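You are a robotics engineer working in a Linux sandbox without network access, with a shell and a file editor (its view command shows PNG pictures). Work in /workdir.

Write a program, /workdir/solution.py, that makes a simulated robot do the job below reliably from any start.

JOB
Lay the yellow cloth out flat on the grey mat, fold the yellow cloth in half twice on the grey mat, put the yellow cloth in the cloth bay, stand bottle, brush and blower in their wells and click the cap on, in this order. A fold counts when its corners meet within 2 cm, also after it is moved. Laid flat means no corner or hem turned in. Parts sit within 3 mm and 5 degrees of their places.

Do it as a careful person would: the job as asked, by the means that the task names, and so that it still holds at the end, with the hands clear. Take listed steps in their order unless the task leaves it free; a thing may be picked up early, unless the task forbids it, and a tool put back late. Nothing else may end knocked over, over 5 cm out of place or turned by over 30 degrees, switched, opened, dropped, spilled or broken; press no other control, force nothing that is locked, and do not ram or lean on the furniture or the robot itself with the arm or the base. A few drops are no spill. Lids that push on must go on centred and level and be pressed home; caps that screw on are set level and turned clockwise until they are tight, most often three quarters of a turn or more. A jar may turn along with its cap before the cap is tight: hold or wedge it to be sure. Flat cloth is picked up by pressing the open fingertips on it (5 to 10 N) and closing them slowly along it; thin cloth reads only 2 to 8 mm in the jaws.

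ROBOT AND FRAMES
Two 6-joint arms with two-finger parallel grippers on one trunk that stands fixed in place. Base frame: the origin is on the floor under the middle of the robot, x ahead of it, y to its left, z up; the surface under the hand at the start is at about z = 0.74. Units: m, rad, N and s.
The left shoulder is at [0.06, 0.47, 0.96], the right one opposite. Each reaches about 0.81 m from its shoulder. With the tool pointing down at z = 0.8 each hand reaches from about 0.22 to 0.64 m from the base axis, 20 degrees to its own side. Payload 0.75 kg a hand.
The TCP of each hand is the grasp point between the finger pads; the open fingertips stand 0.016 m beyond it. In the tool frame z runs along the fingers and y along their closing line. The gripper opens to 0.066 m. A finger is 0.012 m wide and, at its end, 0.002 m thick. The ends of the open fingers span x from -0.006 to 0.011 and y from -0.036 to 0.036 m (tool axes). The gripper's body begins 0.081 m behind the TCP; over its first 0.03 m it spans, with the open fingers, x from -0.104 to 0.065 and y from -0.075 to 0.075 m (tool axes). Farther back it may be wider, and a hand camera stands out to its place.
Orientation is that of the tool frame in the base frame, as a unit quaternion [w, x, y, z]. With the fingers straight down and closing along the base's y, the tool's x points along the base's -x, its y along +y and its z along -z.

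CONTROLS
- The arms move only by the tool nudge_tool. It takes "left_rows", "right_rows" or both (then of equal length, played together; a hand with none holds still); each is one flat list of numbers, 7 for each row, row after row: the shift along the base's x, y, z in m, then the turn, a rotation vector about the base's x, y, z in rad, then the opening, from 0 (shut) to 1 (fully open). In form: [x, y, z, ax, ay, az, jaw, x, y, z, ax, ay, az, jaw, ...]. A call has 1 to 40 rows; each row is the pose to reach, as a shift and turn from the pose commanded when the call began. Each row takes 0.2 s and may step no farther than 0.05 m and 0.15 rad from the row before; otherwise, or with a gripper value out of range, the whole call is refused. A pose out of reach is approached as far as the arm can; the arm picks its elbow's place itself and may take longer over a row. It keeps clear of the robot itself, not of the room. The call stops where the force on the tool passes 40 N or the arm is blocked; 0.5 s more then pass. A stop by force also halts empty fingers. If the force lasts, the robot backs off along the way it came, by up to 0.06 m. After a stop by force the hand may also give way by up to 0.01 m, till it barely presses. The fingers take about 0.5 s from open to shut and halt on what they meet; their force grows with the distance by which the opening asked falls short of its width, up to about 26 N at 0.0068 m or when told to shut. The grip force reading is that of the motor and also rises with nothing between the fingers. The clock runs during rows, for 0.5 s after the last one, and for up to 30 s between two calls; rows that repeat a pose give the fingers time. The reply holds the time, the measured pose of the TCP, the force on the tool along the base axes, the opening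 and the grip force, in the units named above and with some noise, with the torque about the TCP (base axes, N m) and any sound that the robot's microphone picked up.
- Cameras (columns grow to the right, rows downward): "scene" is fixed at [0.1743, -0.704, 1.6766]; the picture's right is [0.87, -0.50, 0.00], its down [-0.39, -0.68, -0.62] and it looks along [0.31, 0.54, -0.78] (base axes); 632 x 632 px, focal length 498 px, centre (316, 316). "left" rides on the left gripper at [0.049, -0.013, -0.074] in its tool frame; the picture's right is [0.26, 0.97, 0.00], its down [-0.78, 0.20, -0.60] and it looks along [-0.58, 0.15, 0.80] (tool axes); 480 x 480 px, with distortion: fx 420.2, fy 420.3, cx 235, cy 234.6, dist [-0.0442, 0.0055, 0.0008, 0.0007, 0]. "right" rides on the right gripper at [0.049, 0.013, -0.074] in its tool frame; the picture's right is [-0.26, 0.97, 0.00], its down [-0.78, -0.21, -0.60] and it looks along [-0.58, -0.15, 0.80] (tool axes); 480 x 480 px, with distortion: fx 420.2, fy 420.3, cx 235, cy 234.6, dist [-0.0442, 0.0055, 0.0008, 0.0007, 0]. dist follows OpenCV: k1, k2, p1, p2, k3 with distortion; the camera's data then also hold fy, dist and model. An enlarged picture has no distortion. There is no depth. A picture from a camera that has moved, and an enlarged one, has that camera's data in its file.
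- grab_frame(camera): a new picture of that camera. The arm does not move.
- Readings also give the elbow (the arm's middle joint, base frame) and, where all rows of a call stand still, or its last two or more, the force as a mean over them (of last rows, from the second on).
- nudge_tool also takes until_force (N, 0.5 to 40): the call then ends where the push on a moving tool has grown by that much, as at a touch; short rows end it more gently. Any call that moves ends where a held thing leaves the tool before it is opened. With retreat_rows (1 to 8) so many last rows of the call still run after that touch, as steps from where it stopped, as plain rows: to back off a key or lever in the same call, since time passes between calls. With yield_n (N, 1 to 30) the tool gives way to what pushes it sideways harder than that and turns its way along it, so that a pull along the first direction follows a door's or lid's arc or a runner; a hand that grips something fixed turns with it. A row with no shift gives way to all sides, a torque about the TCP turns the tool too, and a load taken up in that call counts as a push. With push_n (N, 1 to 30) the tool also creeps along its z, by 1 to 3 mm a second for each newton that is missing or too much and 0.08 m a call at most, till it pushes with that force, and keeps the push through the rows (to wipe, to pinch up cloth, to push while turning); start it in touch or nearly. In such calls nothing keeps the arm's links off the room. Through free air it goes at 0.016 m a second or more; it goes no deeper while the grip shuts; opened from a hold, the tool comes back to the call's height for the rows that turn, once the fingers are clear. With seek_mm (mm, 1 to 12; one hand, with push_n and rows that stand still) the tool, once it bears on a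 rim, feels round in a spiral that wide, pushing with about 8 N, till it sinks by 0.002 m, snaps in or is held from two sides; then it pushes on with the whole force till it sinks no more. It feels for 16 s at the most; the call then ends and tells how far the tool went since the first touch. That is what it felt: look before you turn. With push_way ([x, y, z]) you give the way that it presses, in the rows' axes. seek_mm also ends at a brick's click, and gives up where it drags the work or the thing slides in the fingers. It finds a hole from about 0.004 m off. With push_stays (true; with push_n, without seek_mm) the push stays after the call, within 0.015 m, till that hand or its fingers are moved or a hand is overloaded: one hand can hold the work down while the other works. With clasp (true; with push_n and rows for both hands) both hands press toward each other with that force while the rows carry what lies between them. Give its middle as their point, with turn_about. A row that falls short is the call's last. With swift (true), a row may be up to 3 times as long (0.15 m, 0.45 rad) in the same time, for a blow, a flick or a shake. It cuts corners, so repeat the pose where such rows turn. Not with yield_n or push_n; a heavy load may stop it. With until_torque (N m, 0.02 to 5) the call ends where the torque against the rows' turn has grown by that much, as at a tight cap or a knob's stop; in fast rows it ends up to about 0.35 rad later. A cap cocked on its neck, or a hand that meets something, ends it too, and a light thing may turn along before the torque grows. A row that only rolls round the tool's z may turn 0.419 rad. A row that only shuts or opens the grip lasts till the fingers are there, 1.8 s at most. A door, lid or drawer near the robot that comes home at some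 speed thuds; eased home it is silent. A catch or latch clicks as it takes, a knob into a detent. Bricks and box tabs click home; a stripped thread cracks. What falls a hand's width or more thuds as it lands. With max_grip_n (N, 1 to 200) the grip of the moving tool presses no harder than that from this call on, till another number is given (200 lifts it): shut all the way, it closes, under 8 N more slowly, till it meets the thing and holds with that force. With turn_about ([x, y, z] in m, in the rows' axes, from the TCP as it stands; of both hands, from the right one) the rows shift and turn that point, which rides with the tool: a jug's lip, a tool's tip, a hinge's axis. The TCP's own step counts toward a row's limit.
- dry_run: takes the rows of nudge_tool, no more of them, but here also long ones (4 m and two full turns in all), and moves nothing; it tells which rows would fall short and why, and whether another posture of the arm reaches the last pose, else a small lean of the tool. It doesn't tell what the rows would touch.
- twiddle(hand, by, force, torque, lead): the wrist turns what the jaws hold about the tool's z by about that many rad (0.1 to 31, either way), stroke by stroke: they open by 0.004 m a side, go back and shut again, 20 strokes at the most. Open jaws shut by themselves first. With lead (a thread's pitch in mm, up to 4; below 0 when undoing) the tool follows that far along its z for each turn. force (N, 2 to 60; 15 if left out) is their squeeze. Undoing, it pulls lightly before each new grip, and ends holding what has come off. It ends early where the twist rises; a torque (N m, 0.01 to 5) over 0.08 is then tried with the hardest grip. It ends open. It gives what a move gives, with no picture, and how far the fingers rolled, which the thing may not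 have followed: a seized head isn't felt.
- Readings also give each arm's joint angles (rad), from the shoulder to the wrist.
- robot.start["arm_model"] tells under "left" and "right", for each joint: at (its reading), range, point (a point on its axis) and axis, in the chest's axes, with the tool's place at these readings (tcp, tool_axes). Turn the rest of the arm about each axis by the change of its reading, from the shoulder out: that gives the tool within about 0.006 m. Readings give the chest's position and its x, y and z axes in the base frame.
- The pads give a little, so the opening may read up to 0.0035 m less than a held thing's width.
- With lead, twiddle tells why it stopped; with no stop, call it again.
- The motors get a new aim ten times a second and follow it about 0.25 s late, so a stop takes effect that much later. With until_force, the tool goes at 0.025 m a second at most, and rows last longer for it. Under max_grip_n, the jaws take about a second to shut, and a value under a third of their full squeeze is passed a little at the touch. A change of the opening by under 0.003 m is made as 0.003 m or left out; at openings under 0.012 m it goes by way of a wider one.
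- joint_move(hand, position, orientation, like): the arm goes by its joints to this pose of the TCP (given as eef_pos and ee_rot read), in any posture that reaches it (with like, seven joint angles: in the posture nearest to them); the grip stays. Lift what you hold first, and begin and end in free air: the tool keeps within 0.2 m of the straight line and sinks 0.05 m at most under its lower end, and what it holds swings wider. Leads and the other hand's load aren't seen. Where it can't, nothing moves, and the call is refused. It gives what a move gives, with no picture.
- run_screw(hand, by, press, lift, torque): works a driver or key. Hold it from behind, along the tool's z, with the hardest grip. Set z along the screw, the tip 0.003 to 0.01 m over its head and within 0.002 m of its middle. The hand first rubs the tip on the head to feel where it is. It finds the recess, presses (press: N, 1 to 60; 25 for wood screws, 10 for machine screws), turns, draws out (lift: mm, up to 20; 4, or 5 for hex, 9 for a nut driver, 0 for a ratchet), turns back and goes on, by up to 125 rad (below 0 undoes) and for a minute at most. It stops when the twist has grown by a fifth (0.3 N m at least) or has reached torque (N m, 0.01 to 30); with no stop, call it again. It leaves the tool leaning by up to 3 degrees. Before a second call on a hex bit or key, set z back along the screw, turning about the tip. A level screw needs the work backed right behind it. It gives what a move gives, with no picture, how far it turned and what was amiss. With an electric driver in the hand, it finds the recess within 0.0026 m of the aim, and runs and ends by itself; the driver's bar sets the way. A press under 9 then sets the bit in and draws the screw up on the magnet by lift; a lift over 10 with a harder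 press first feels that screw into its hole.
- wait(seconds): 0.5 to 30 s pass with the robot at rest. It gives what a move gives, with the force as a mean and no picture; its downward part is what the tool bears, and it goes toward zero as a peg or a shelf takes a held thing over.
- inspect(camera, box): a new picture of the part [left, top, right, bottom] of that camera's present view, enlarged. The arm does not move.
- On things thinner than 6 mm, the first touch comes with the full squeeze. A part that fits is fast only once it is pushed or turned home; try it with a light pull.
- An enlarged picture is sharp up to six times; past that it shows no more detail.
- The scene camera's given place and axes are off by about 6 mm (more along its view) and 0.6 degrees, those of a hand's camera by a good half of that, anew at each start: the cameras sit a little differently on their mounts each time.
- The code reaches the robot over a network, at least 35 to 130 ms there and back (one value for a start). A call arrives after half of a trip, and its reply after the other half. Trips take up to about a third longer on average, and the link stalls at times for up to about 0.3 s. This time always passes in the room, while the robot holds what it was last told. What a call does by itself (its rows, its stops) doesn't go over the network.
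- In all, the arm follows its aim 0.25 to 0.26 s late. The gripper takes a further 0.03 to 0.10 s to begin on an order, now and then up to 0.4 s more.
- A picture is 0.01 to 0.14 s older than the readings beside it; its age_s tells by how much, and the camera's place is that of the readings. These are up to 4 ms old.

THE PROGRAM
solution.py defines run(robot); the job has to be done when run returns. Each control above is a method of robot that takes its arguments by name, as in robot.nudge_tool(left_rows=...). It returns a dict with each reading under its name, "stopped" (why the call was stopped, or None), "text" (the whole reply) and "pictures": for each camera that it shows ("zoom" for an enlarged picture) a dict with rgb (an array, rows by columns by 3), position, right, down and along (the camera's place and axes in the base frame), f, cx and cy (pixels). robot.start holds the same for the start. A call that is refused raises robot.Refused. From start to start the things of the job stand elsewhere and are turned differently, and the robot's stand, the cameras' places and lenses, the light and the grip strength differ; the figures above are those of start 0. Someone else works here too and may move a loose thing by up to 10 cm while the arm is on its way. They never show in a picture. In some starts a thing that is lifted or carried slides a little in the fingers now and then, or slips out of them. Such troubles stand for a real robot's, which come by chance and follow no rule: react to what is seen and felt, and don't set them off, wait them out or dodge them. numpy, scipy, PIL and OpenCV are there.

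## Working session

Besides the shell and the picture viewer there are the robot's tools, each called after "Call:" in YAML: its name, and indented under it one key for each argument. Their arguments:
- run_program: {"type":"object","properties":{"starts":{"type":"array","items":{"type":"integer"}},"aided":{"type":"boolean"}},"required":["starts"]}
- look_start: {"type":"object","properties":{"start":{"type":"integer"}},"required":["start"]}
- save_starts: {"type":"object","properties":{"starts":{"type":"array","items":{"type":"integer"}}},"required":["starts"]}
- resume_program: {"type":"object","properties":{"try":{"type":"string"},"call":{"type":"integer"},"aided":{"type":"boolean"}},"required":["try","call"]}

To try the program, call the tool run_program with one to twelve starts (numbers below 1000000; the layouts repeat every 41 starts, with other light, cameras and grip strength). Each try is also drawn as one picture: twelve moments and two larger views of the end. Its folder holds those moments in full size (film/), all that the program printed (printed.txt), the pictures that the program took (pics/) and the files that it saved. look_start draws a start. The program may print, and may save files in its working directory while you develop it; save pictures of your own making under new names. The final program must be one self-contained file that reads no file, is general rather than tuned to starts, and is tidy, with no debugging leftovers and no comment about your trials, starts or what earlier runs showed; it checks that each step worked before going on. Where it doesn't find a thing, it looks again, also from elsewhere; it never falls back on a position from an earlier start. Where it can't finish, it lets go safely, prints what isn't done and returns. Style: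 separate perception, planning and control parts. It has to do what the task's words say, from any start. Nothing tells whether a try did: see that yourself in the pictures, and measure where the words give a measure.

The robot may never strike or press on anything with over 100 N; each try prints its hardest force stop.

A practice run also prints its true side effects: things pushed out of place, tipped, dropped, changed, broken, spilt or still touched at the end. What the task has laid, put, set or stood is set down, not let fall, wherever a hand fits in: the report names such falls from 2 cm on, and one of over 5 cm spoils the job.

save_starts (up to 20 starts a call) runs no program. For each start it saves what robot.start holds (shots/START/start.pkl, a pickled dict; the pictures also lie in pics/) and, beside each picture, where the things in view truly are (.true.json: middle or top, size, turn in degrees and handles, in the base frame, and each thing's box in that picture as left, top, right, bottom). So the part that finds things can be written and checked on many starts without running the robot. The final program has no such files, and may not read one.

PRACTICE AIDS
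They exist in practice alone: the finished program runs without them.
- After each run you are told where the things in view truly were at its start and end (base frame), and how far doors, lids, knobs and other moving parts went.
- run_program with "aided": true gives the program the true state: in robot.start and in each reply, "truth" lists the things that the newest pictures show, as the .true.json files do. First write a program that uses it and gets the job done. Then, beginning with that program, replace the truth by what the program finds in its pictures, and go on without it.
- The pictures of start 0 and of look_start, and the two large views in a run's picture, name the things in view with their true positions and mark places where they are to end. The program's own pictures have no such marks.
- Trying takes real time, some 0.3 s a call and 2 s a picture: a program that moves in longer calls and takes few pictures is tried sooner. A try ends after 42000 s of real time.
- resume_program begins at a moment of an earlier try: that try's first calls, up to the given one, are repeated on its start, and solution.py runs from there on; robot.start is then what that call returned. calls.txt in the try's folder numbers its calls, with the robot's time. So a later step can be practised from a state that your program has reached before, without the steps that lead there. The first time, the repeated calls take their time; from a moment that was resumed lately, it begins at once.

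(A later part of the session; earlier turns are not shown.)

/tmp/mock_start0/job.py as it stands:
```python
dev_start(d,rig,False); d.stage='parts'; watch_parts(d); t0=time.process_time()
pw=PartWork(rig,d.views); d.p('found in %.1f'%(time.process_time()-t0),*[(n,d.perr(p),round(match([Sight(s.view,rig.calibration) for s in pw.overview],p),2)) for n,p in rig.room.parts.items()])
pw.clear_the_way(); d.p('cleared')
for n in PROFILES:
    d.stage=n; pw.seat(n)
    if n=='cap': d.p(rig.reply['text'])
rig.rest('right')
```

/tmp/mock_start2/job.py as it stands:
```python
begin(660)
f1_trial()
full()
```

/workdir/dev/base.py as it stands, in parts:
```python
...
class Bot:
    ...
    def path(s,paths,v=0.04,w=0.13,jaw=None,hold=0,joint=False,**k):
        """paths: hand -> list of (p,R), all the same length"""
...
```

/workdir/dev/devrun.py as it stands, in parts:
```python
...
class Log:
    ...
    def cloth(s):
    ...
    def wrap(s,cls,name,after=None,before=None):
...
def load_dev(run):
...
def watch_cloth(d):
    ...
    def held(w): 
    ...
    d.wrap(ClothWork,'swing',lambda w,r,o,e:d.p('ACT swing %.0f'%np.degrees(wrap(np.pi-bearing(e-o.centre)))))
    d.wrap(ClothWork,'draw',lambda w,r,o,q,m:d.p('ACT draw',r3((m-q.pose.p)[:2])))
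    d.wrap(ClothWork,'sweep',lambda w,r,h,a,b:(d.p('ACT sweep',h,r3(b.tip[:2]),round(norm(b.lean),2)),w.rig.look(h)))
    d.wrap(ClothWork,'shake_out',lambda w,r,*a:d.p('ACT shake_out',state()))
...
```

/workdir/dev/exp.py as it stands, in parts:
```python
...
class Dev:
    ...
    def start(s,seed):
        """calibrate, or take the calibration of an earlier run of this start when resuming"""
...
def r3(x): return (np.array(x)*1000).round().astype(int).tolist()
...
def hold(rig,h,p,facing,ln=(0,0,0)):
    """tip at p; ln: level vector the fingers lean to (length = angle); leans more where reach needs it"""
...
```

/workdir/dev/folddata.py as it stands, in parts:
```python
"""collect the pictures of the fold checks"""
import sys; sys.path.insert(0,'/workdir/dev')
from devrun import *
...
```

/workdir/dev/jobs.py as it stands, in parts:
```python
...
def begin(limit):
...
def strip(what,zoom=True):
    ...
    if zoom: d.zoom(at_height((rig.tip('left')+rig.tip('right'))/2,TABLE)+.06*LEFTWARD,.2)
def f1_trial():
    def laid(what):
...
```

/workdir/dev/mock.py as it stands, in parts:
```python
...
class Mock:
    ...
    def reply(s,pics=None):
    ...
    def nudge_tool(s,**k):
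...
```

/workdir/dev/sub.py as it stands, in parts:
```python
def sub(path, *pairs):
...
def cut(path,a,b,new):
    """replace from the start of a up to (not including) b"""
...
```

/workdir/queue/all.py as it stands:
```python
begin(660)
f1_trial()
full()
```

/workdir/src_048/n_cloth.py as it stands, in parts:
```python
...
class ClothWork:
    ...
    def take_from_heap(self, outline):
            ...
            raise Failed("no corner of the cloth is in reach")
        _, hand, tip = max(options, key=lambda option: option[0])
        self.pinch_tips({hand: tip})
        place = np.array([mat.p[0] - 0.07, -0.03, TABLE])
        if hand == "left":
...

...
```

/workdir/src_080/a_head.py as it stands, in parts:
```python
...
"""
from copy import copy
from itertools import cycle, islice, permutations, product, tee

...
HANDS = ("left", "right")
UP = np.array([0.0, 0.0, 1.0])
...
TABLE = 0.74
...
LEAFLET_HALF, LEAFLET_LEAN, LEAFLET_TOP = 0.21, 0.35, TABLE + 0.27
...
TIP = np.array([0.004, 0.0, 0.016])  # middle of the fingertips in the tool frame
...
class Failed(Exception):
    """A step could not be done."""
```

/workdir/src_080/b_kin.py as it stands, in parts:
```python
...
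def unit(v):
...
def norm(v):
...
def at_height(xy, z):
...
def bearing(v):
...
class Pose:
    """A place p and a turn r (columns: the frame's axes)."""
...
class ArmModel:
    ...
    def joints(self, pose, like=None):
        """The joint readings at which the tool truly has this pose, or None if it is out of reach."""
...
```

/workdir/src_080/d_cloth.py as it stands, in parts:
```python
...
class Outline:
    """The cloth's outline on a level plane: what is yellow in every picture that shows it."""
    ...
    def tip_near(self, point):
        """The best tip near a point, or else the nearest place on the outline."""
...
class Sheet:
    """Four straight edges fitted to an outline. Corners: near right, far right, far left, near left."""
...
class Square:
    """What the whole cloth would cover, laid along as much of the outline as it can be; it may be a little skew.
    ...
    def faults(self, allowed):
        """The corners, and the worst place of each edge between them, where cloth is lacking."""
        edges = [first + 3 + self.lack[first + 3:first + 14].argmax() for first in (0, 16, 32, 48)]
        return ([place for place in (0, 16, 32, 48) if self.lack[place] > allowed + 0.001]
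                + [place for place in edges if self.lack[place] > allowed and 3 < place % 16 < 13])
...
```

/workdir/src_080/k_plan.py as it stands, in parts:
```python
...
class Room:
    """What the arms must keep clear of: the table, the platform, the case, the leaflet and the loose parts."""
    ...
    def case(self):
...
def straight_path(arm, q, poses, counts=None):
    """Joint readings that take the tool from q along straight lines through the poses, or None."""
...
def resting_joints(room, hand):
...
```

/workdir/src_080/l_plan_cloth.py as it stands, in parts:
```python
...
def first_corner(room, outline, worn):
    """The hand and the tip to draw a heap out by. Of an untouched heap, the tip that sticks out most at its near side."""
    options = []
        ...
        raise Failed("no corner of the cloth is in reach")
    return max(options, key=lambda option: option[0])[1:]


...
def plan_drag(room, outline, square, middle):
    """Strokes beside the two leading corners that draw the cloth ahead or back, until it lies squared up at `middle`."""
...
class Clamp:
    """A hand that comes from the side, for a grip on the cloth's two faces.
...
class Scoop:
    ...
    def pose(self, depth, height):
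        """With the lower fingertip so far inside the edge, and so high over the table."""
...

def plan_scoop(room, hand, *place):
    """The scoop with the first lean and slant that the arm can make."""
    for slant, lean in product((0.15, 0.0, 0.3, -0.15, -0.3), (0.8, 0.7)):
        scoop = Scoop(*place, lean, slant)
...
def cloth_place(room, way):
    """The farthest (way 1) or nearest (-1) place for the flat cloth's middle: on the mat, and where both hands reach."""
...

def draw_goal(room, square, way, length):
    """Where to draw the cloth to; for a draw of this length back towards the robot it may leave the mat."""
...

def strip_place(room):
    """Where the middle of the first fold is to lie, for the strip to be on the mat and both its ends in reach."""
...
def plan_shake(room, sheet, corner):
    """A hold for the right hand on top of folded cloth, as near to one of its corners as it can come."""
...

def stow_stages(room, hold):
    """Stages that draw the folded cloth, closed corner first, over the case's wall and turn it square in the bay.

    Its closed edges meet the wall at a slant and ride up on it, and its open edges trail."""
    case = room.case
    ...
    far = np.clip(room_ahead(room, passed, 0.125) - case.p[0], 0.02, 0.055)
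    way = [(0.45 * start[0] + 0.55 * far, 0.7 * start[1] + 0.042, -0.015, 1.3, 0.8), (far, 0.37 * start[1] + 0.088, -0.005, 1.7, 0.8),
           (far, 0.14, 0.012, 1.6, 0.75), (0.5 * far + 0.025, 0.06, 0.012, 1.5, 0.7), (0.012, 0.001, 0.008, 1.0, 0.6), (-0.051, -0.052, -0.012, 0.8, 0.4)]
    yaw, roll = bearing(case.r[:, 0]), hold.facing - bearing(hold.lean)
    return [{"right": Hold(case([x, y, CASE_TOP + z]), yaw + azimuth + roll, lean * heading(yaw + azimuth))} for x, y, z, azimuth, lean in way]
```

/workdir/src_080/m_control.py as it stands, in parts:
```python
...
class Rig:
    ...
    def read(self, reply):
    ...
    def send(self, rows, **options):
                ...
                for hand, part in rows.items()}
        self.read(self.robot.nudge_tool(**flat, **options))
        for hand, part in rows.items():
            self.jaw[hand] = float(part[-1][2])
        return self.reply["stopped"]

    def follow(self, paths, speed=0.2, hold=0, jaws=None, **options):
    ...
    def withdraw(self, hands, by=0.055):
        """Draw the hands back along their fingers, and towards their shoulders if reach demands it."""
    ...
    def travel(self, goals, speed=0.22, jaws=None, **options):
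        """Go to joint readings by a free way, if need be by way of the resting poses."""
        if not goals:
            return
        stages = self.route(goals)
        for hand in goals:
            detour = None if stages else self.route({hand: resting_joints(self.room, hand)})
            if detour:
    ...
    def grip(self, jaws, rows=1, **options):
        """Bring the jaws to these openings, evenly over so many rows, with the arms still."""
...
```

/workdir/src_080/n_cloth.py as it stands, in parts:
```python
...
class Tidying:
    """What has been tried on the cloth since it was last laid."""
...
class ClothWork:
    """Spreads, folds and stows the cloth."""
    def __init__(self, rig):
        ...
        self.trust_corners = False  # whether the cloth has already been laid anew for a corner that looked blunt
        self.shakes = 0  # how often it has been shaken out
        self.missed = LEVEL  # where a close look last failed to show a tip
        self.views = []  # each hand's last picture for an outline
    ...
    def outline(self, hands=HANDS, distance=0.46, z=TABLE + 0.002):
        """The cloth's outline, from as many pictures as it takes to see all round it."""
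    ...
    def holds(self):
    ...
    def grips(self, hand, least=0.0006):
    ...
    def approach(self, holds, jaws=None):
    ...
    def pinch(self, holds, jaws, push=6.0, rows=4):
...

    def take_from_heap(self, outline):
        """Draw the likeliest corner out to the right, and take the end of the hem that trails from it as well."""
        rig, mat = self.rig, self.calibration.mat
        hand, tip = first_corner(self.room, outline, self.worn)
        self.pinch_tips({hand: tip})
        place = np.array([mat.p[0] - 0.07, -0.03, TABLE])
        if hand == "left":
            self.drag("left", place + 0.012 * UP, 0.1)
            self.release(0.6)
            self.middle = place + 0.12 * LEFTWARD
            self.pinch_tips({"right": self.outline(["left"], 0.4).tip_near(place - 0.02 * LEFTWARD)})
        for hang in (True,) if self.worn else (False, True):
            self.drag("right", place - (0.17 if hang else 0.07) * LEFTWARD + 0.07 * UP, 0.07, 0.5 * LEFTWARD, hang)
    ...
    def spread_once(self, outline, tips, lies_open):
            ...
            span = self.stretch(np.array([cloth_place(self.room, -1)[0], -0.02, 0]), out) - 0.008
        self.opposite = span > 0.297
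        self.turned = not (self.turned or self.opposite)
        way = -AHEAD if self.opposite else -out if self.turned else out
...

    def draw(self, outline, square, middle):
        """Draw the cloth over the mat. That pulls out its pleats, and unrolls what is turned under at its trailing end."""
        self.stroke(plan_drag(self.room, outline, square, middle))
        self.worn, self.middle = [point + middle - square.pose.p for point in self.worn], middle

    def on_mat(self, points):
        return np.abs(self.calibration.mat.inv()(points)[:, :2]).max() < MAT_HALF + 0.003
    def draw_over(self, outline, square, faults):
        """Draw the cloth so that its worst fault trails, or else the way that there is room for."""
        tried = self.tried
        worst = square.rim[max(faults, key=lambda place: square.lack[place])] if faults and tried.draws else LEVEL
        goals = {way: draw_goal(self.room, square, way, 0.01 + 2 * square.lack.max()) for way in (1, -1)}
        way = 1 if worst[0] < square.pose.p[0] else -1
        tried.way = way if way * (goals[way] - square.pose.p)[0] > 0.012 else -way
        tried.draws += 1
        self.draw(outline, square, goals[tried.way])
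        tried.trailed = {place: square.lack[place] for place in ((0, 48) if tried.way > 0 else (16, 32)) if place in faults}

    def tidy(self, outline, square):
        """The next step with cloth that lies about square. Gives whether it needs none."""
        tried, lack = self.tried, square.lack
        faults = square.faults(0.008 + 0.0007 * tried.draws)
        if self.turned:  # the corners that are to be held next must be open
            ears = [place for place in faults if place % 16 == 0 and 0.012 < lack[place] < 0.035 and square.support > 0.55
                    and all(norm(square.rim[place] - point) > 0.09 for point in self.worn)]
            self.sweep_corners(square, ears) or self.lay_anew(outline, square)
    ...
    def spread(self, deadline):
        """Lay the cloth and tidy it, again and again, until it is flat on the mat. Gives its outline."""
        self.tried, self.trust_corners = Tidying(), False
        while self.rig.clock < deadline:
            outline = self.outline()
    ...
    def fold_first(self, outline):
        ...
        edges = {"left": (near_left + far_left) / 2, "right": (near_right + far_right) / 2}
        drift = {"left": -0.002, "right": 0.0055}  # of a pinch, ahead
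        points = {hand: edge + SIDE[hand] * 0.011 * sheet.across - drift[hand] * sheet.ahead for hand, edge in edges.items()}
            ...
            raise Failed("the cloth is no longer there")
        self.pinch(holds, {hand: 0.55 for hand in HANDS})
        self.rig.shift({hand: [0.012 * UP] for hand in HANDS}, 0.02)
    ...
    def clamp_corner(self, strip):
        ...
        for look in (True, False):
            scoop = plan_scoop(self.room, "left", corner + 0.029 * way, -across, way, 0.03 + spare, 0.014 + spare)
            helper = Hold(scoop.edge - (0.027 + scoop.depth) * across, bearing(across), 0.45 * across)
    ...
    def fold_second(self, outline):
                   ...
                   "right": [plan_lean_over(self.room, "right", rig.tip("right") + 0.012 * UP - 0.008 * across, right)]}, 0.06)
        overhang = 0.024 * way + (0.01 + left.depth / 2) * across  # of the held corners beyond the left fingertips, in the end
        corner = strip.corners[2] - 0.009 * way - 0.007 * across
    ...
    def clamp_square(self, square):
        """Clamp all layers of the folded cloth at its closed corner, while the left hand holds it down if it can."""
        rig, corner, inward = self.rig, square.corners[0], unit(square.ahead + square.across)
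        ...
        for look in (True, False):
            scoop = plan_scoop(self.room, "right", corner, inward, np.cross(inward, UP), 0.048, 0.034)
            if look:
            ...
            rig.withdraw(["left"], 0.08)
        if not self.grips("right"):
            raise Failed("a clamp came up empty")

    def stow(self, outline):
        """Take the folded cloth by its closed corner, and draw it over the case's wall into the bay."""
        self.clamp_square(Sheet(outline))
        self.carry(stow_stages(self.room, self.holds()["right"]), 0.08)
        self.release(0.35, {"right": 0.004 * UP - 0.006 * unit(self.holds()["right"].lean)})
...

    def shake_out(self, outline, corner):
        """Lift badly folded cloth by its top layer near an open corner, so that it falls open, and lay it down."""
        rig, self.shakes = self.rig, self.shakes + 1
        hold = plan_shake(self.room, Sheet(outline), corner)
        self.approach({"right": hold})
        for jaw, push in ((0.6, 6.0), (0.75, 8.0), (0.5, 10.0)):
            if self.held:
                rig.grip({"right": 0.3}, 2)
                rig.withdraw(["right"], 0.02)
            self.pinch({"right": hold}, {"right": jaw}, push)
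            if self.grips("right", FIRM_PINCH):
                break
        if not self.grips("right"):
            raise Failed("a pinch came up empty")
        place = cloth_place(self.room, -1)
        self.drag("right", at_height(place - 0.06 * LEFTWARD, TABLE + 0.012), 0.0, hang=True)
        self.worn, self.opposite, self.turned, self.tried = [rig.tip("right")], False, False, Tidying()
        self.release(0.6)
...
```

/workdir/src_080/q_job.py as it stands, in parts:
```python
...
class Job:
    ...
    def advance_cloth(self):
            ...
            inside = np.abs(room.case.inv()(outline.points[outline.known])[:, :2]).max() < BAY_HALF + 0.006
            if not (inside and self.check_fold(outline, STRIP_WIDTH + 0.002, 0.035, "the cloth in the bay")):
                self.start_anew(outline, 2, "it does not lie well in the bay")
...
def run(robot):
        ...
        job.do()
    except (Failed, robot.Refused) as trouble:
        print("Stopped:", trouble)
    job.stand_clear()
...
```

```bash
cd /workdir; cat dev/sub.py; cat > /tmp/e1.py <<'E'
import sys; sys.path.insert(0,'/workdir/dev')
from sub import *
sub('src/l_plan_cloth.py',
('''def plan_scoop(room, hand, *place):
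    """The scoop with the first lean and slant that the arm can make."""
    for slant, lean in product((0.15, 0.0, 0.3, -0.15, -0.3), (0.8, 0.7)):''',
'''def plan_scoop(room, hand, slants, *place):
    """The scoop with the first slant and lean that the arm can make."""
    for slant, lean in product(slants, (0.8, 0.7)):'''),
('def stow_stages(room, hold):','def stow_stages(room, hold, slant):'),
('''    Its closed edges meet the wall at a slant and ride up on it, and its open edges trail."""''',
'''    Its closed edges meet the wall at an angle and ride up on it, and its open edges trail. `slant` is that of the clamp."""'''),
('(0.45 * start[0] + 0.55 * far, 0.7 * start[1] + 0.042, -0.015, 1.3, 0.8), (far, 0.37 * start[1] + 0.088, -0.005, 1.7, 0.8),',
 '(0.45 * start[0] + 0.55 * far, 0.7 * start[1] + 0.042, -0.015, 1.15, 0.8), (far, 0.37 * start[1] + 0.088, -0.005, 1.55, 0.8),'),
('(far, 0.14, 0.012, 1.6, 0.75), (0.5 * far + 0.025, 0.06, 0.012, 1.5, 0.7), (0.012, 0.001, 0.008, 1.0, 0.6), (-0.051, -0.052, -0.012, 0.8, 0.4)]',
 '(far, 0.14, 0.012, 1.45, 0.75), (0.5 * far + 0.025, 0.06, 0.012, 1.35, 0.7), (0.012, 0.001, 0.008, 0.85, 0.6),\n           (-0.051, -0.052, -0.012, 0.65, 0.4)]'),
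('yaw, roll = bearing(case.r[:, 0]), hold.facing','yaw, roll = bearing(case.r[:, 0]) + slant, hold.facing'))
sub('src/n_cloth.py',
('plan_scoop(self.room, "left", corner + 0.029 * way,','plan_scoop(self.room, "left", (0.15, 0.0, 0.3, -0.15, -0.3), corner + 0.029 * way,'),
('plan_scoop(self.room, "right", corner, inward,','plan_scoop(self.room, "right", (0.15, 0.3, 0.45, 0.6), corner, inward,'),
('''while the left hand holds it down if it can."""''','''while the left hand holds it down if it can. Gives the scoop."""'''),
('''        if not self.grips("right"):
            raise Failed("a clamp came up empty")

    def stow''','''        if not self.grips("right"):
            raise Failed("a clamp came up empty")
        return scoop

    def stow'''),
('''        self.clamp_square(Sheet(outline))
        self.carry(stow_stages(self.room, self.holds()["right"]), 0.08)''','''        scoop = self.clamp_square(Sheet(outline))
        self.carry(stow_stages(self.room, self.holds()["right"], scoop.slant), 0.08)'''),
('drift = {"left": -0.002, "right": 0.0055}','drift = {"left": 0.0018, "right": 0.0055}'),
('self.pinch(holds, {hand: 0.55 for hand in HANDS})','self.pinch(holds, {hand: 0.52 for hand in HANDS})'),
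('(0.01 + left.depth / 2) * across','(0.012 + left.depth / 2) * across'),
('''        self.shakes = 0  # how often it has been shaken out
''','''        self.lays = self.shakes = 0  # how often it has been laid since it was last flat, and how often shaken out
'''),
('''        self.opposite = span > 0.297
''','''        self.opposite, self.lays = span > 0.297, self.lays + 1
'''),
('faults = square.faults(0.008 + 0.0007 * tried.draws)','faults = square.faults(0.0083 + 0.0004 * np.clip(self.lays - 4, 0, 8))'),
('self.tried, self.trust_corners = Tidying(), False\n','self.tried, self.trust_corners, self.lays = Tidying(), False, 0\n'),
('''    def draw(self, outline, square, middle):
        """Draw the cloth over the mat. That pulls out its pleats, and unrolls what is turned under at its trailing end."""
        self.stroke(plan_drag(self.room, outline, square, middle))
        self.worn, self.middle = [point + middle - square.pose.p for point in self.worn], middle

''',''),
('''        """Draw the cloth so that its worst fault trails, or else the way that there is room for."""
''','''        """Draw the cloth over the mat so that its worst fault trails, or else the way that there is room and reach for.

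        That pulls out its pleats, and unrolls what is turned under at its trailing end."""
'''),
('''        tried.way = way if way * (goals[way] - square.pose.p)[0] > 0.012 else -way
        tried.draws += 1
        self.draw(outline, square, goals[tried.way])
''','''        tried.draws += 1
        for tried.way in (way, -way):
            strokes = tried.way * (goals[tried.way] - square.pose.p)[0] > 0.012 * (tried.way == way) and plan_drag(
                self.room, outline, square, goals[tried.way])
            if strokes:
                break
        else:
            return self.lay_anew(outline, square)
        self.stroke(strokes)
        self.worn, self.middle = [point + goals[tried.way] - square.pose.p for point in self.worn], goals[tried.way]
'''))
sub('src/d_cloth.py',('if self.lack[place] > allowed + 0.001]','if self.lack[place] > allowed]'))
sub('src/m_control.py',
('''        self.read(self.robot.nudge_tool(**flat, **options))
''','''        try:
            self.read(self.robot.nudge_tool(**flat, **options))
        except self.robot.Refused as refusal:
            raise Failed(f"a move was refused: {refusal}") from refusal
'''),
('''        if not goals:
            return
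        stages''','''        if not goals:
            return
        if any(goal is None for goal in goals.values()):
            raise Failed("a pose is out of reach")
        stages'''))
E
cp -r src src_080b; python /tmp/e1.py; grep -n "plan_strokes\|plan_drag" src/*.py
```

```text
def sub(path, *pairs):
    path=path if path.startswith('/') else '/workdir/'+path
    s=open(path).read()
    for a,b in pairs:
        assert s.count(a)==1,(path,a,s.count(a)); s=s.replace(a,b)
    open(path,'w').write(s)
def cut(path,a,b,new):
    """replace from the start of a up to (not including) b"""
    path=path if path.startswith('/') else '/workdir/'+path; s=open(path).read(); i=s.index(a); j=s.index(b,i) if b else len(s); open(path,'w').write(s[:i]+new+s[j:])
src/l_plan_cloth.py:246:def plan_strokes(room, choices, turn=0.0):
src/l_plan_cloth.py:267:def plan_drag(room, outline, square, middle):
src/l_plan_cloth.py:274:    return plan_strokes(room, choices)
src/l_plan_cloth.py:291:    return plan_strokes(room, choices, turn), motions[-1]
src/l_plan_cloth.py:313:    return plan_strokes(room, choices)
src/l_plan_cloth.py:323:    return plan_strokes(room, {hand: [[frame([SIDE[hand] * 0.125, side * out, 0]) for frame in (lies, place)] for out in (0.05, 0.025, 0.0)]
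src/n_cloth.py:357:            strokes = tried.way * (goals[tried.way] - square.pose.p)[0] > 0.012 * (tried.way == way) and plan_drag(
```

```bash
cd /workdir; cat > /tmp/e2.py <<'E'
import sys; sys.path.insert(0,'/workdir/dev')
from sub import *
cut('src/n_cloth.py','        goals = {way: draw_goal(','        tried.trailed = {place: square.lack[place] for place in ((0, 48)','''        plan = plan_draw(self.room, outline, square, 1 if worst[0] < square.pose.p[0] else -1)
        if plan is None:
            return self.lay_anew(outline, square)
        tried.way, goal, strokes = plan
        tried.draws += 1
        self.stroke(strokes)
        self.worn, self.middle = [point + goal - square.pose.p for point in self.worn], goal
''')
cut('src/l_plan_cloth.py','def draw_goal(','def strip_place(','''def plan_draw(room, outline, square, wanted):
    """The way, the goal and the strokes of a draw: the wanted way if there is room and reach for it, else the other; or None.

    A draw back towards the robot may take the cloth off the mat, to be long enough for its faults."""
    for way, least in ((wanted, 0.012), (-wanted, 0.0)):
        goal = cloth_place(room, way)
        if way < 0:
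            goal[0] = max(min(goal[0], square.pose.p[0] - 0.01 - 2 * square.lack.max()), goal[0] - 0.028, 0.392)
        if way * (goal - square.pose.p)[0] > least:
            with suppress(Failed):
                return way, goal, plan_drag(room, outline, square, goal)
    return None


''')
sub('src/a_head.py',('from copy import copy\n','from contextlib import suppress\nfrom copy import copy\n'))
sub('dev/devrun.py',("    d.wrap(ClothWork,'draw',lambda w,r,o,q,m:d.p('ACT draw',r3((m-q.pose.p)[:2])))\n","    d.wrap(ClothWork,'draw_over',lambda w,r,o,q,f:d.p('ACT draw',r3((w.middle-q.pose.p)[:2])))\n"))
E
python /tmp/e2.py; sed -n '/def draw_over/,/def tidy/p' src/n_cloth.py
cat > dev/t_stow2.py <<'E'
import sys,re; sys.path.insert(0,'/workdir/dev')
from devrun import *
class Stub:
    def __init__(s,room): s.room,s.calibration=room,room.calibration; s.opening={h:.003 for h in HANDS}; s.joints={h:resting_joints(room,h) for h in HANDS}; s.log=[]
    def arm(s,h): return s.calibration.arm[h]
    def tool(s,h): return s.arm(h).tool(s.joints[h])
    def tip(s,h): return s.tool(h)(TIP)
    def wait(s,t): pass
    def shift(s,*a): pass
    def glide(s,poses,speed=0,**k):
        for h,w in poses.items():
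            p=straight_path(s.arm(h),s.joints[h],w)
            if p is None: raise Failed('a pose is out of reach')
            s.joints[h]=p[-1]; s.bend=min(s.bend,np.abs(p[:,4]).min())
if __name__=='__main__':
  for r in sorted(glob.glob('/workdir/runs/07[3-9]_start*')+glob.glob('/workdir/runs/080_start*')):
    if not os.path.exists(r+'/dev.pkl'): continue
    D=load_dev(r.split('/')[-1]); room=Room(D['cal']); room.leaflet,room.leaflet_half=Pose(*D['leaflet']),LEAFLET_HALF+.02
    out=[r[-12:],int(r.split('start')[1])%41,r3(room.case.p[:2])]
    E=[e for e in D['events'] if e['kind']=='fold' and e['stage']==2]
    rig=Stub(room); w=ClothWork(rig); rig.bend=9
    if E:
        e=E[0]; o=Outline.__new__(Outline); o.points,o.known=e['points'],e['known']; sq=Sheet(o); inward=unit(sq.ahead+sq.across)
        try:
            s=plan_scoop(room,'right',(.15,.3,.45,.6),sq.corners[0],inward,np.cross(inward,UP),.048,.034); out+=['slant',s.slant,s.lean]
            rig.joints['right']=rig.arm('right').joints(Clamp(at_height(sq.corners[0]+.034*inward,TABLE+.005),bearing(s.along),s.lean,-np.pi/2).pose); w.held={'right':0}
            w.carry(stow_stages(room,w.holds()['right'],s.slant)); out+=['bend %.2f'%rig.bend]
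        except Failed as x: out+=['STOW',x]
    for dx,dy in ((0,0),(.015,.015),(.015,-.015)):
        class Sh: corners=room.case(np.array([[-1,-1,0],[1,-1,0],[1,1,0],[-1,1,0]])*.077+[dx,dy,TABLE]); centre=corners.mean(0)
        try:
            hold=plan_shake(room,Sh,2); rig.joints['right']=rig.arm('right').joints(hold.pose); w.held={'right':0}; out+=[r3(norm((hold.tip-Sh.corners[2])[:2]))]
            w.drag('right',at_height(cloth_place(room,-1)-.06*LEFTWARD,TABLE+.012),0.,hang=True)
        except Failed as x: out+=['SHAKE',x,[f.name for f in traceback.extract_tb(sys.exc_info()[2])][1:]]
    print(*out,flush=True)
E
cd dev; time python t_stow2.py 2>&1 | cut -c1-220
```

```text
    def draw_over(self, outline, square, faults):
        """Draw the cloth over the mat so that its worst fault trails, or else the way that there is room and reach for.

        That pulls out its pleats, and unrolls what is turned under at its trailing end."""
        tried = self.tried
        worst = square.rim[max(faults, key=lambda place: square.lack[place])] if faults and tried.draws else LEVEL
        plan = plan_draw(self.room, outline, square, 1 if worst[0] < square.pose.p[0] else -1)
        if plan is None:
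            return self.lay_anew(outline, square)
        tried.way, goal, strokes = plan
        tried.draws += 1
        self.stroke(strokes)
        self.worn, self.middle = [point + goal - square.pose.p for point in self.worn], goal
        tried.trailed = {place: square.lack[place] for place in ((0, 48) if tried.way > 0 else (16, 32)) if place in faults}

    def tidy(self, outline, square):
074_start188 24 [471, -419] 35 SHAKE the right hand cannot hold the cloth there ['drag', 'lay', 'carry', 'plan_carry', 'clear_hold'] 35 SHAKE the right hand cannot hold the cloth there ['drag', 'lay', 'carry', 'plan_carr
075_start137 14 [474, -468] 35 35 35
075_start178 14 [474, -467] 35 35 35
075_start188 24 [473, -418] 35 35 35
075_start190 26 [422, -519] 35 35 35
076_start188 24 [478, -413] slant 0.15 0.8 bend 0.42 35 35 35
077_start171 7 [476, -369] 35 SHAKE the right hand cannot hold the cloth there ['drag', 'lay', 'carry', 'plan_carry', 'clear_hold'] 35 SHAKE the right hand cannot hold the cloth there ['drag', 'lay', 'carry', 'plan_carry
078_start208 3 [475, -425] slant 0.15 0.8 bend 0.41 35 35 35
078_start212 7 [474, -367] slant 0.3 0.8 bend 0.42 35 SHAKE the right hand cannot hold the cloth there ['drag', 'lay', 'carry', 'plan_carry', 'clear_hold'] 35 SHAKE the right hand cannot hold the cloth there ['drag', 'la
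078_start214 9 [429, -419] slant 0.15 0.8 bend 0.42 35 35 35
078_start215 10 [424, -417] slant 0.3 0.8 bend 0.34 35 35 35
078_start217 12 [475, -469] 35 35 35
078_start219 14 [475, -468] slant 0.3 0.8 bend 0.35 35 35 35
078_start222 17 [475, -521] slant 0.3 0.8 bend 0.39 35 35 35
078_start226 21 [472, -472] 35 35 35
078_start229 24 [478, -416] 35 35 35
078_start231 26 [420, -521] slant 0.3 0.8 bend 0.35 35 35 35
078_start239 34 [422, -423] 35 35 35
078_start242 37 [425, -522] slant 0.3 0.8 bend 0.42 35 35 35
079_start214 9 [429, -419] slant 0.3 0.8 bend 0.40 35 35 35
079_start217 12 [476, -469] slant 0.15 0.8 bend 0.38 35 35 35
079_start222 17 [475, -521] slant 0.15 0.8 bend 0.35 35 35 35
079_start226 21 [472, -472] slant 0.15 0.8 bend 0.36 35 35 35
079_start239 34 [422, -423] 35 35 35
079_start242 37 [425, -522] slant 0.3 0.8 bend 0.41 35 35 35
079_start246 0 [472, -472] slant 0.3 0.8 bend 0.35 35 35 35
079_start252 6 [471, -424] slant 0.3 0.8 bend 0.39 35 35 35
079_start259 13 [472, -467] slant 0.3 0.8 bend 0.39 35 35 35
079_start269 23 [475, -472] 35 35 35
079_start274 28 [423, -418] slant 0.3 0.8 bend 0.39 35 35 35
079_start284 38 [422, -420] slant 0.3 0.8 bend 0.36 35 35 35
080_start295 8 [476, -468] slant 0.15 0.8 bend 0.38 35 35 35
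080_start298 11 [471, -470] slant 0.3 0.8 bend 0.37 35 35 35
080_start299 12 [475, -471] 35 35 35
080_start301 14 [474, -468] slant 0.45 0.8 bend 0.43 35 35 35
080_start305 18 [472, -470] 35 35 35
080_start311 24 [477, -417] slant 0.15 0.8 bend 0.37 35 35 35
080_start314 27 [423, -518] slant 0.15 0.8 bend 0.36 35 35 35
080_start320 33 [474, -472] slant 0.3 0.8 bend 0.41 35 35 35
080_start321 34 [421, -421] 35 35 35
080_start322 35 [472, -471] slant 0.45 0.8 bend 0.41 35 35 35
080_start323 36 [466, -471] slant 0.3 0.8 bend 0.37 35 35 35
080_start327 40 [432, -521] slant 0.3 0.8 bend 0.39 35 35 35
real	0m55.743s
user	0m53.026s
sys	0m2.508s
```

```bash
cd /workdir; cat > /tmp/e3.py <<'E'
import sys; sys.path.insert(0,'/workdir/dev')
from sub import *
cut('src/n_cloth.py','    def take_from_heap(','        for hang in (True,) if self.worn','''    def take_from_heap(self, outline):
        """Draw the held corner, or else the likeliest, out to the right, and take the end of the hem that trails from it as well."""
        rig, place = self.rig, np.array([self.calibration.mat.p[0] - 0.07, -0.03, TABLE])
        if not self.held:
            self.pinch_tips(first_corner(self.room, outline, self.worn))
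        if "left" in self.held:
            self.drag("left", place + 0.012 * UP, 0.1)
            self.release(0.6)
            self.middle = place + 0.12 * LEFTWARD
            self.pinch_tips({"right": self.outline(["left"], 0.4).tip_near(place - 0.02 * LEFTWARD)})
''')
cut('src/n_cloth.py','    def shake_out(',None,'''    def shake_out(self, outline, corner):
        """Lift badly folded cloth by its top layer near an open corner, so that it falls open, and lay it like a heap."""
        rig, sheet, self.shakes = self.rig, Sheet(outline), self.shakes + 1
        hold = plan_shake(self.room, sheet, corner)
        self.approach({"right": hold})
        for jaw, push in ((0.6, 6.0), (0.75, 8.0), (0.5, 10.0)):
            if self.held:
                rig.grip({"right": 0.3}, 2)
                rig.withdraw(["right"], 0.02)
            self.pinch({"right": hold}, {"right": jaw}, push)
            if self.grips("right", FIRM_PINCH):
                break
        if not self.grips("right"):
            raise Failed("a pinch came up empty")
        self.held["right"], self.worn = bearing(sheet.corners[corner] - sheet.centre) - hold.facing, [hold.tip]
        self.spread_once(outline, None, False)
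''')
sub('src/l_plan_cloth.py',('''    """The hand and the tip to draw a heap out by. Of an untouched''','''    """By hand, the tip to draw a heap out by. Of an untouched'''),
('''    return max(options, key=lambda option: option[0])[1:]
''','''    _, hand, tip = max(options, key=lambda option: option[0])
    return {hand: tip}
'''))
sub('dev/t_stow2.py',("w.drag('right',at_height(cloth_place(room,-1)-.06*LEFTWARD,TABLE+.012),0.,hang=True)","w.held['right']=bearing(Sh.corners[2]-Sh.centre)-hold.facing; w.drag('right',np.array([room.calibration.mat.p[0]-.07,-.2,TABLE+.07]),.07,.5*LEFTWARD,True)"))
E
python /tmp/e3.py; sed -n '/def take_from_heap/,/def drag/p' src/n_cloth.py; cd dev; python t_stow2.py 2>&1 | cut -c1-220 | grep -v "35 35 35$"
```

```text
    def take_from_heap(self, outline):
        """Draw the held corner, or else the likeliest, out to the right, and take the end of the hem that trails from it as well."""
        rig, place = self.rig, np.array([self.calibration.mat.p[0] - 0.07, -0.03, TABLE])
        if not self.held:
            self.pinch_tips(first_corner(self.room, outline, self.worn))
        if "left" in self.held:
            self.drag("left", place + 0.012 * UP, 0.1)
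            self.release(0.6)
            self.middle = place + 0.12 * LEFTWARD
            self.pinch_tips({"right": self.outline(["left"], 0.4).tip_near(place - 0.02 * LEFTWARD)})
        for hang in (True,) if self.worn else (False, True):
            self.drag("right", place - (0.17 if hang else 0.07) * LEFTWARD + 0.07 * UP, 0.07, 0.5 * LEFTWARD, hang)
            self.middle = at_height(rig.tip("right") + 0.17 * LEFTWARD, TABLE)
            outline = self.outline(["left"], 0.42)
            tip = second_corner(self.room, outline, rig.tip("right"), rig.joints, hang)
            if tip is not None:
                self.pinch_tips({"left": tip})
                return outline
        raise Failed("no second corner is in reach")

    def drag(self, hand, goal, lift, lean=LEVEL, hang=False):
074_start188 24 [471, -419] 35 SHAKE the right hand cannot hold the cloth there ['drag', 'lay', 'carry', 'plan_carry', 'clear_hold'] 35 SHAKE the right hand cannot hold the cloth there ['drag', 'lay', 'carry', 'plan_carr
```

```bash
cd /workdir/dev; cat > /tmp/t.py <<'E'
import sys; sys.path.insert(0,'/workdir/dev')
from t_stow2 import *
for r in ('074_start188','075_start188','080_start311','077_start171'):
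    D=load_dev(r); room=Room(D['cal']); room.leaflet,room.leaflet_half=Pose(*D['leaflet']),LEAFLET_HALF+.02
    print(r,r3(room.calibration.mat.p),r3(room.leaflet.p),bearing(room.leaflet.r[:,0]).round(2))
    rig=Stub(room); w=ClothWork(rig); rig.bend=9
    class Sh: corners=room.case(np.array([[-1,-1,0],[1,-1,0],[1,1,0],[-1,1,0]])*.077+[0,0,TABLE]); centre=corners.mean(0)
    hold=plan_shake(room,Sh,2); rig.joints['right']=rig.arm('right').joints(hold.pose); w.held={'right':bearing(Sh.corners[2]-Sh.centre)-hold.facing}
    print(r3(hold.tip),hold.facing,hold.lean)
    plain=lib.clear_hold
    def ch(room,hand,hold,*a):
        try: x=plain(room,hand,hold,*a); print('  ',r3(hold.tip),round(hold.facing,2),x[1].round(2)[:2],end=''); return x
        except Failed: print('\n FAIL',r3(hold.tip),hold.facing,hold.lean); raise
    lib.clear_hold=ch
    try: w.drag('right',np.array([room.calibration.mat.p[0]-.07,-.2,TABLE+.07]),.07,.5*LEFTWARD,True)
    except Failed: pass
    lib.clear_hold=plain; print()
E
python /tmp/t.py | cut -c1-1100
```

```text
074_start188 [778, 14, 0] [857, 79, 0] 0.68
[523, -367, 754] 0.7858711194857784 [-0. -0. -0.]

 FAIL [708, 160, 1130] -1.5052816636613255 [0.  0.5 0. ]

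 FAIL [708, 145, 1130] -1.5052816636613255 [0.  0.5 0. ]

 FAIL [708, 130, 1130] -1.5052816636613255 [0.  0.5 0. ]

 FAIL [708, 115, 1130] -1.5052816636613255 [0.  0.5 0. ]

 FAIL [708, 100, 1130] -1.5052816636613255 [0.  0.5 0. ]

 FAIL [708, 85, 1130] -1.5052816636613255 [0.  0.5 0. ]

 FAIL [708, 70, 1130] -1.5052816636613255 [0.  0.5 0. ]

 FAIL [708, 55, 1130] -1.5052816636613255 [0.  0.5 0. ]
   [526, -360, 792] 0.75 [0. 0.]   [529, -354, 829] 0.72 [0. 0.]   [531, -348, 867] 0.68 [0. 0.]   [534, -341, 904] 0.65 [0. 0.]   [537, -335, 942] 0.61 [0. 0.]   [540, -329, 980] 0.58 [0. 0.]   [543, -322, 1017] 0.55 [0. 0.]   [545, -316, 1055] 0.51 [0.07 0.04]   [548, -310, 1092] 0.48 [0.21 0.12]   [551, -303, 1130] 0.44 [0.28 0.16]   [567, -268, 1130] 0.25 [0.35 0.2 ]   [582, -232, 1130] 0.05 [0.42 0.24]   [598, -196, 1130] -0.14 [0.55 0.32]   [614, -160, 1130] -0.34 [0.62 0.36]   [630, -124, 1130] -0.53 [0.69 0.4 ]   [645, -88, 1130] -0.73 [0.76 0.44]   [661, -53, 1130] -0.92 [0.9  0.52]
 FAIL [677, -17, 1130] -1.115785690526318 [0.    0.415 0.   ]

075_start188 [486, -68, 0] [661, -43, 0] 0.03
[525, -366, 754] 0.7851035531291823 [-0. -0. -0.]
   [416, 160, 1130] -1.25 [0.4  0.69]   [524, -358, 792] 0.75 [0. 0.]   [522, -350, 829] 0.72 [0. 0.]   [521, -343, 867] 0.69 [0. 0.]   [519, -335, 904] 0.66 [0. 0.]   [517, -327, 942] 0.63 [0. 0.]   [516, -319, 980] 0.6 [0. 0.]   [514, -311, 1017] 0.57 [0. 0.]   [512, -303, 1055] 0.54 [0. 0.]   [511, -295, 1092] 0.51 [0.07 0.04]   [509, -287, 1130] 0.48 [0.21 0.12]   [501, -250, 1130] 0.34 [0.21 0.12]   [494, -213, 1130] 0.19 [0.21 0.12]   [486, -175, 1130] 0.05 [0.21 0.12]   [478, -138, 1130] -0.1 [0.28 0.16]   [470, -101, 1130] -0.24 [0.28 0.16]   [463, -64, 1130] -0.39 [0.35 0.2 ]   [455, -26, 1130] -0.53 [0.35 0.2 ]   [447, 11,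 1130] -0.67 [0.42 0.24]   [439, 48, 1130] -0.82 [0.48 0.28]   [432, 85, 1130] -0.96 [0.55 0.32]   [424, 123, 1130] -1.11 [0.62 0.36]   [416, 160, 1130] -1.25 [0.76 0.44]   [416, 138, 1100] -1.25 [0.28 0.48]   [416, 116, 1097] -1.25 [0.24 0.42]   [416, 95, 1093] -1.25 [0.2  0.35]   [416, 66, 1083] -1.25 [0.16 0.28]   [416, 37, 1073] -1.25 [0.08 0.14]   [416, 6, 1056] -1.25 [0.04 0.07]   [416, -24, 1040] -1.25 [0. 0.]   [416, -52, 1019] -1.25 [0. 0.]   [416
080_start311 [489, -67, 0] [664, -43, 0] 0.02
[529, -365, 754] 0.785606928022831 [-0. -0. -0.]
   [419, 160, 1130] -1.26 [0.36 0.62]   [528, -357, 792] 0.75 [0. 0.]   [526, -349, 829] 0.72 [0. 0.]   [524, -341, 867] 0.69 [0. 0.]   [523, -334, 904] 0.66 [0. 0.]   [521, -326, 942] 0.63 [0. 0.]   [519, -318, 980] 0.6 [0. 0.]   [518, -310, 1017] 0.57 [0. 0.]   [516, -302, 1055] 0.54 [0. 0.]   [514, -294, 1092] 0.51 [0.07 0.04]   [513, -286, 1130] 0.48 [0.21 0.12]   [505, -249, 1130] 0.33 [0.21 0.12]   [497, -212, 1130] 0.19 [0.21 0.12]   [489, -175, 1130] 0.05 [0.21 0.12]   [482, -138, 1130] -0.1 [0.28 0.16]   [474, -100, 1130] -0.24 [0.28 0.16]   [466, -63, 1130] -0.39 [0.16 0.28]   [458, -26, 1130] -0.53 [0.2  0.35]   [451, 11, 1130] -0.68 [0.24 0.42]   [443, 48, 1130] -0.82 [0.24 0.42]   [435, 86, 1130] -0.97 [0.28 0.48]   [427, 123, 1130] -1.11 [0.32 0.55]   [419, 160, 1130] -1.26 [0.36 0.62]   [419, 138, 1100] -1.26 [0.28 0.48]   [419, 116, 1097] -1.26 [0.24 0.42]   [419, 95, 1093] -1.26 [0.2  0.35]   [419, 66, 1083] -1.26 [0.16 0.28]   [419, 37, 1073] -1.26 [0.08 0.14]   [419, 6, 1056] -1.26 [0. 0.]   [419, -24, 1040] -1.26 [0. 0.]   [419, -52, 1019] -1.26 [0. 0.]   [419, -8
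077_start171 [485, -19, 0] [734, 29, 0] -0.13
[528, -316, 754] 0.7961469704304747 [-0. -0. -0.]
   [415, 160, 1130] -1.25 [0.36 0.62]   [526, -309, 792] 0.77 [0. 0.]   [524, -302, 829] 0.73 [0. 0.]   [523, -295, 867] 0.7 [0. 0.]   [521, -288, 904] 0.67 [0. 0.]   [519, -280, 942] 0.64 [0. 0.]   [518, -273, 980] 0.61 [0. 0.]   [516, -266, 1017] 0.58 [0. 0.]   [514, -259, 1055] 0.55 [0.07 0.04]   [512, -252, 1092] 0.52 [0.14 0.08]   [511, -245, 1130] 0.49 [0.21 0.12]   [502, -208, 1130] 0.33 [0.28 0.16]   [493, -171, 1130] 0.17 [0.28 0.16]   [485, -134, 1130] 0.02 [0.28 0.16]   [476, -98, 1130] -0.14 [0.35 0.2 ]   [467, -61, 1130] -0.3 [0.35 0.2 ]   [458, -24, 1130] -0.46 [0.2  0.35]   [450, 13, 1130] -0.62 [0.24 0.42]   [441, 50, 1130] -0.78 [0.28 0.48]   [432, 86, 1130] -0.93 [0.28 0.48]   [423, 123, 1130] -1.09 [0.32 0.55]   [415, 160, 1130] -1.25 [0.36 0.62]   [415, 138, 1100] -1.25 [0.28 0.48]   [415, 116, 1097] -1.25 [0.24 0.42]   [415, 95, 1093] -1.25 [0.2  0.35]   [415, 66, 1083] -1.25 [0.16 0.28]   [415, 37, 1073] -1.25 [0.08 0.14]   [415, 6, 1056] -1.25 [0.04 0.07]   [415, -24, 1040] -1.25 [0. 0.]   [415, -52, 1019] -1.25 [0. 0.]   [415, -81, 998] -1.25 [0. 0.]   [415, -
```

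```bash
cd /workdir; cat dev/mock.py | head -70; cat dev/runner.py
```

```text
"""kinematic stand-in for the robot: python mock.py START [file]"""
import sys,os,runpy; from copy import deepcopy; sys.path.insert(0,'/workdir/dev')
from lib import *
class Mock:
    class Refused(Exception): pass
    def __init__(s,seed):
        s.start=pickle.load(open(f'/workdir/shots/{seed}/start.pkl','rb')); V,s.T=shot(seed)
        s.start['truth']=list(s.T.values()); s.r={k:v for k,v in s.start.items() if k!='pictures'}
        s.q=rd_joints(s.start); s.held={}; s.t=0; s.n=0
        for h in HANDS: s.r[h+'_opening']=.066
    def reply(s,pics=None):
        r=dict(s.r); r['clock']=s.t; r['stopped']=None; r['pictures']=pics or {}; r['truth']=deepcopy(list(s.T.values())); s.n+=1
        for h in HANDS:
            q=s.q[h]*[SIDE[h],1,1,SIDE[h],1,SIDE[h]]; r[h+'_joint angles']=list(np.insert(q,2,0))
        return r
    def nudge_tool(s,**k):
        n=0
        for h in HANDS:
            if h+'_rows' not in k: continue
            rows=np.array(k[h+'_rows']).reshape(-1,7); assert 1<=len(rows)<=40; assert n in (0,len(rows)); n=len(rows)
            P0=forward(h,s.q[h]); last=P0
            for row in rows:
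                P=Pose(P0.p+row[:3],rot_exp(row[3:6])@P0.r); g=last.gap(P); assert g[0]<=.0505 and g[1]<=.151,('row too long',g); last=P
                q=inverse(h,P,s.q[h])
                if q is not None: s.q[h]=q
                else: print('mock: out of reach',h,P.p)
            C=s.T['yellow cloth']['own_corners']; tip=forward(h,s.q[h])(TIP)
            if rows[-1,6]<.02 and h not in s.held: s.held[h]=int(norm(np.array(C)-tip).argmin())
            if rows[-1,6]>.1: s.held.pop(h,None)
            if h in s.held: C[s.held[h]]=list(tip)
            s.r[h+'_opening']=max(.066*rows[-1,6],.003)
        s.t+=n*.2+.5
        return s.reply()
    def wait(s,seconds): s.t+=seconds; return s.reply()
    def grab_frame(s,camera):
        p=dict(s.start['pictures'][camera]); 
        if camera!='scene':
            P=forward(camera,s.q[camera])@CAMERA_MOUNT[camera]; p.update(position=P.p,right=P.r[:,0],down=P.r[:,1],along=P.r[:,2],rgb=p['rgb']*0+90)
            v=View(camera,p,s.q,None)
            if getattr(s,"rig",None): v.pose=s.rig.calibration.camera_pose(v)
            img=np.ascontiguousarray(p['rgb']); C=np.array(s.poly if getattr(s,'poly',None) is not None else s.T['yellow cloth']['own_corners']); C=at_height(C,TABLE); C=C[np.argsort([bearing(c-C.mean(0)) for c in C])]
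            pts=np.vstack([np.linspace(a,b,12) for a,b in zip(C,np.roll(C,-1,0))]); fill(img,v.project(pts),(200,170,30)); p['rgb']=img
        return s.reply({camera:p})
    def inspect(s,camera,box): return Mock.grab_frame(s,camera)
if __name__=='__main__':
    import traceback
    for seed in sys.argv[1].split(','):
        d=f'/tmp/mock_start{seed}'; os.makedirs(d,exist_ok=True); os.chdir(d); m=Mock(int(seed)); os.environ['MOCK']='1'
        print('== start',seed)
        try: runpy.run_path(sys.argv[2] if len(sys.argv)>2 else '/workdir/solution.py')['run'](m)
        except Exception: print([(f.filename.split("/")[-1],f.lineno) for f in traceback.extract_tb(sys.exc_info()[2])[1:]],repr(sys.exc_info()[1]))
        print('sim',round(m.t),'calls',m.n)
import sys; sys.path.insert(0,'/workdir/dev')
from devrun import *
def run(robot):
    seed=seed_of(); name=None
    for f in sorted(glob.glob(f'/workdir/queue/{seed}_*.py')):
        try: os.rename(f,f+'.taken'); name=f; break
        except OSError: pass
    code=open(name+'.taken').read() if name else open('/workdir/queue/all.py').read()
    open('job.py','w').write(code); print(name,time.strftime('%X'))
    d=Log(robot); rig=Rig(robot); G=dict(globals(),d=d,rig=rig,robot=robot,seed=seed,rng=np.random.default_rng(seed))
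    try: exec(compile(open('/workdir/dev/jobs.py').read(),'jobs.py','exec'),G); exec(compile(code,'job.py','exec'),G)
    except Exception as e:
        d.P('ERR',[(f.filename.split("/")[-1],f.lineno) for f in traceback.extract_tb(sys.exc_info()[2])[1:] if 'devrun' not in f.filename],repr(e))
    finally: d.save()
```

```bash
cd /workdir; cat > dev/build.py <<'E'
import glob
open('/workdir/solution.py','w').write('\n\n\n'.join(open(f).read().strip('\n') for f in sorted(glob.glob('/workdir/src/*.py')))+'\n')
E
cat > /tmp/e4.py <<'E'
import sys; sys.path.insert(0,'/workdir/dev')
from sub import *
sub('src/q_job.py',
('''self.check_fold(outline, STRIP_WIDTH + 0.002, 0.035, "the cloth in the bay")):''','''self.check_fold(outline, STRIP_WIDTH + 0.002, allowed, "the cloth in the bay")):'''),
('''            if not (inside and''','''            allowed = min(0.011 + 0.001 * cloth.shakes, 0.016)  # drawing it in has smoothed it, so that its outline tells more
            if not (inside and'''),
('''    except (Failed, robot.Refused) as trouble:
        print("Stopped:", trouble)''','''    except Exception as trouble:  # whatever it is, the hands must still let go safely
        print("Stopped:", repr(trouble))'''))
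E
python /tmp/e4.py
cat > dev/t_job.py <<'E'
"""the job from the strip on, on the kinematic stand-in"""
import sys; sys.path.insert(0,'/workdir/dev')
from devrun import *
from mock import Mock
run=sys.argv[1]; D=load_dev(run); m=Mock(int(run.split('start')[1])%41); job=Job(m); rig=m.rig=job.rig
rig.calibration=D['cal']; room=rig.room=Room(D['cal']); room.leaflet,room.leaflet_half=Pose(*D['leaflet']),LEAFLET_HALF+.02; room.pushed_case=room.case
m.q={h:resting_joints(room,h) for h in HANDS}; rig.read(m.reply())
class P: find_case=lambda s:None
job.parts=P(); w=job.cloth=ClothWork(rig)
box=lambda c,a,b:np.array([[-a,-b,0],[a,-b,0],[a,b,0],[-a,b,0]])/2+c
c=strip_place(room); w.middle=c
def step(poly):
    m.poly=poly; t=m.t
    try: print(job.stage,job.advance_cloth(),round(m.t-t))
    except Failed as e: print('Failed',e,[f.name for f in traceback.extract_tb(sys.exc_info()[2])][1:],round(m.t-t)); w.put_down()
def spread_test():
    m.poly=box(cloth_place(room,-1),.315,.315); m.poly[0]+=[.01,.01,0]; w.middle=m.poly.mean(0); o=w.outline(); q=Square(o); print(r3(q.lack[::16])); w.tried=Tidying()
    for k in range(2): w.draw_over(o,q,[0]); print('way',w.tried.way,r3(w.middle-q.pose.p))
    print(w.tidy(o,q))
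spread_test()
step(box(cloth_place(room,-1),.315,.315)) if 0 else None
job.stage=1; w.middle=c; step(box(c+[0,.07,0],.312,.153)); job.stage=2; step(box(c+[.078,.07,0],.155,.153)); job.stage=3; step(box(room.case([0,0,TABLE]),.155,.153)); step(box(room.case([0,0,TABLE]),.175,.153))
E
cd dev; python t_job.py 080_start314 2>&1 | tail -20; python t_job.py 078_start212 2>&1 | tail
```

```text
[9, 6, 2, 6]
way 1 [26, -2, 0]
way 1 [26, -2, 0]
False
1 False 54
2 False 37
3 True 4
Failed the cloth is not to be seen ['advance_cloth', 'start_anew', 'shake_out', 'spread_once', 'take_from_heap', 'outline'] 37
spreading: no second corner is in reach
spreading: no second corner is in reach
spreading: no second corner is in reach
spreading: no second corner is in reach
spreading: no second corner is in reach
spreading: no second corner is in reach
spreading: no second corner is in reach
spreading: no second corner is in reach
spreading: no second corner is in reach
Failed the cloth does not lie flat ['advance_cloth', 'spread'] 1331
```

```bash
cd /workdir/dev; sed -i 's/^job.stage=1; w.middle=c;/Job.CLOTH_TIME=0; job.stage=1; w.middle=c;/' t_job.py; python t_job.py 078_start212 2>&1 | head -12; cd ..; python - <<'E'
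import sys; sys.path.insert(0,'/workdir/dev')
from sub import *
s=open('dev/jobs.py').read()
s=s[:s.index('def f1_trial')]+'''def f1_log():
    def laid(what):
        K=d.cloth()[0]; out=[]
        for h in HANDS:
            T=rig.tip(h); k=np.argsort(np.abs(d.C0[:,1]-d.T0[h][1]))[:2]; k=k[np.argsort(d.C0[k,0])]
            out+=[h[0],'h',r3(T[2]-TABLE),r3(norm((K[k]-T)[:,:2])),'gap',r3(K[k[1]]-K[k[0]])]
        d.p('TRIAL',what,*out)
    def before(w,holds): d.T0={h:x.tip for h,x in holds.items()}
    d.wrap(ClothWork,'set_fold',lambda w,r,*a:laid('set'),before)
    d.wrap(ClothWork,'lay_strip',lambda w,r,*a:laid('strip'))
def force_retry(until):
    plain=Job.check_fold
    def check(job,o,deep,allowed,what):
        ok=plain(job,o,deep,allowed,what)
        if job.stage==3:
            d.P('CHECK',ok)
            if not job.cloth.shakes and d.clock<until: return False
        return ok
    Job.check_fold=check; Job.REFOLD_TIME=5000
'''
open('dev/jobs.py','w').write(s)
open('queue/all.py','w').write('begin(1100)\nf1_log()\nforce_retry(900)\nfull()\n')
E
python dev/mock.py 2 /workdir/solution.py 2>&1 | tail -5 | cut -c1-250
```

```text
[11, 5, 3, 6]
way 1 [63, -2, 0]
way 1 [63, -2, 0]
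False
1 False 57
2 False 35
Failed no second corner is in reach ['advance_cloth', 'start_anew', 'shake_out', 'spread_once', 'take_from_heap'] 37
Failed the cloth does not lie flat ['advance_cloth', 'spread'] 0
spreading: no second corner is in reach
spreading: no second corner is in reach
[1100] TIME UP spread
real 31
sim 1100 calls 706
```

```bash
cd /workdir; rm -rf src_080b; cp -r src src_081; cmp solution.py dev/runner.py && cat queue/all.py
```

```text
begin(1100)
f1_log()
force_retry(900)
full()
```

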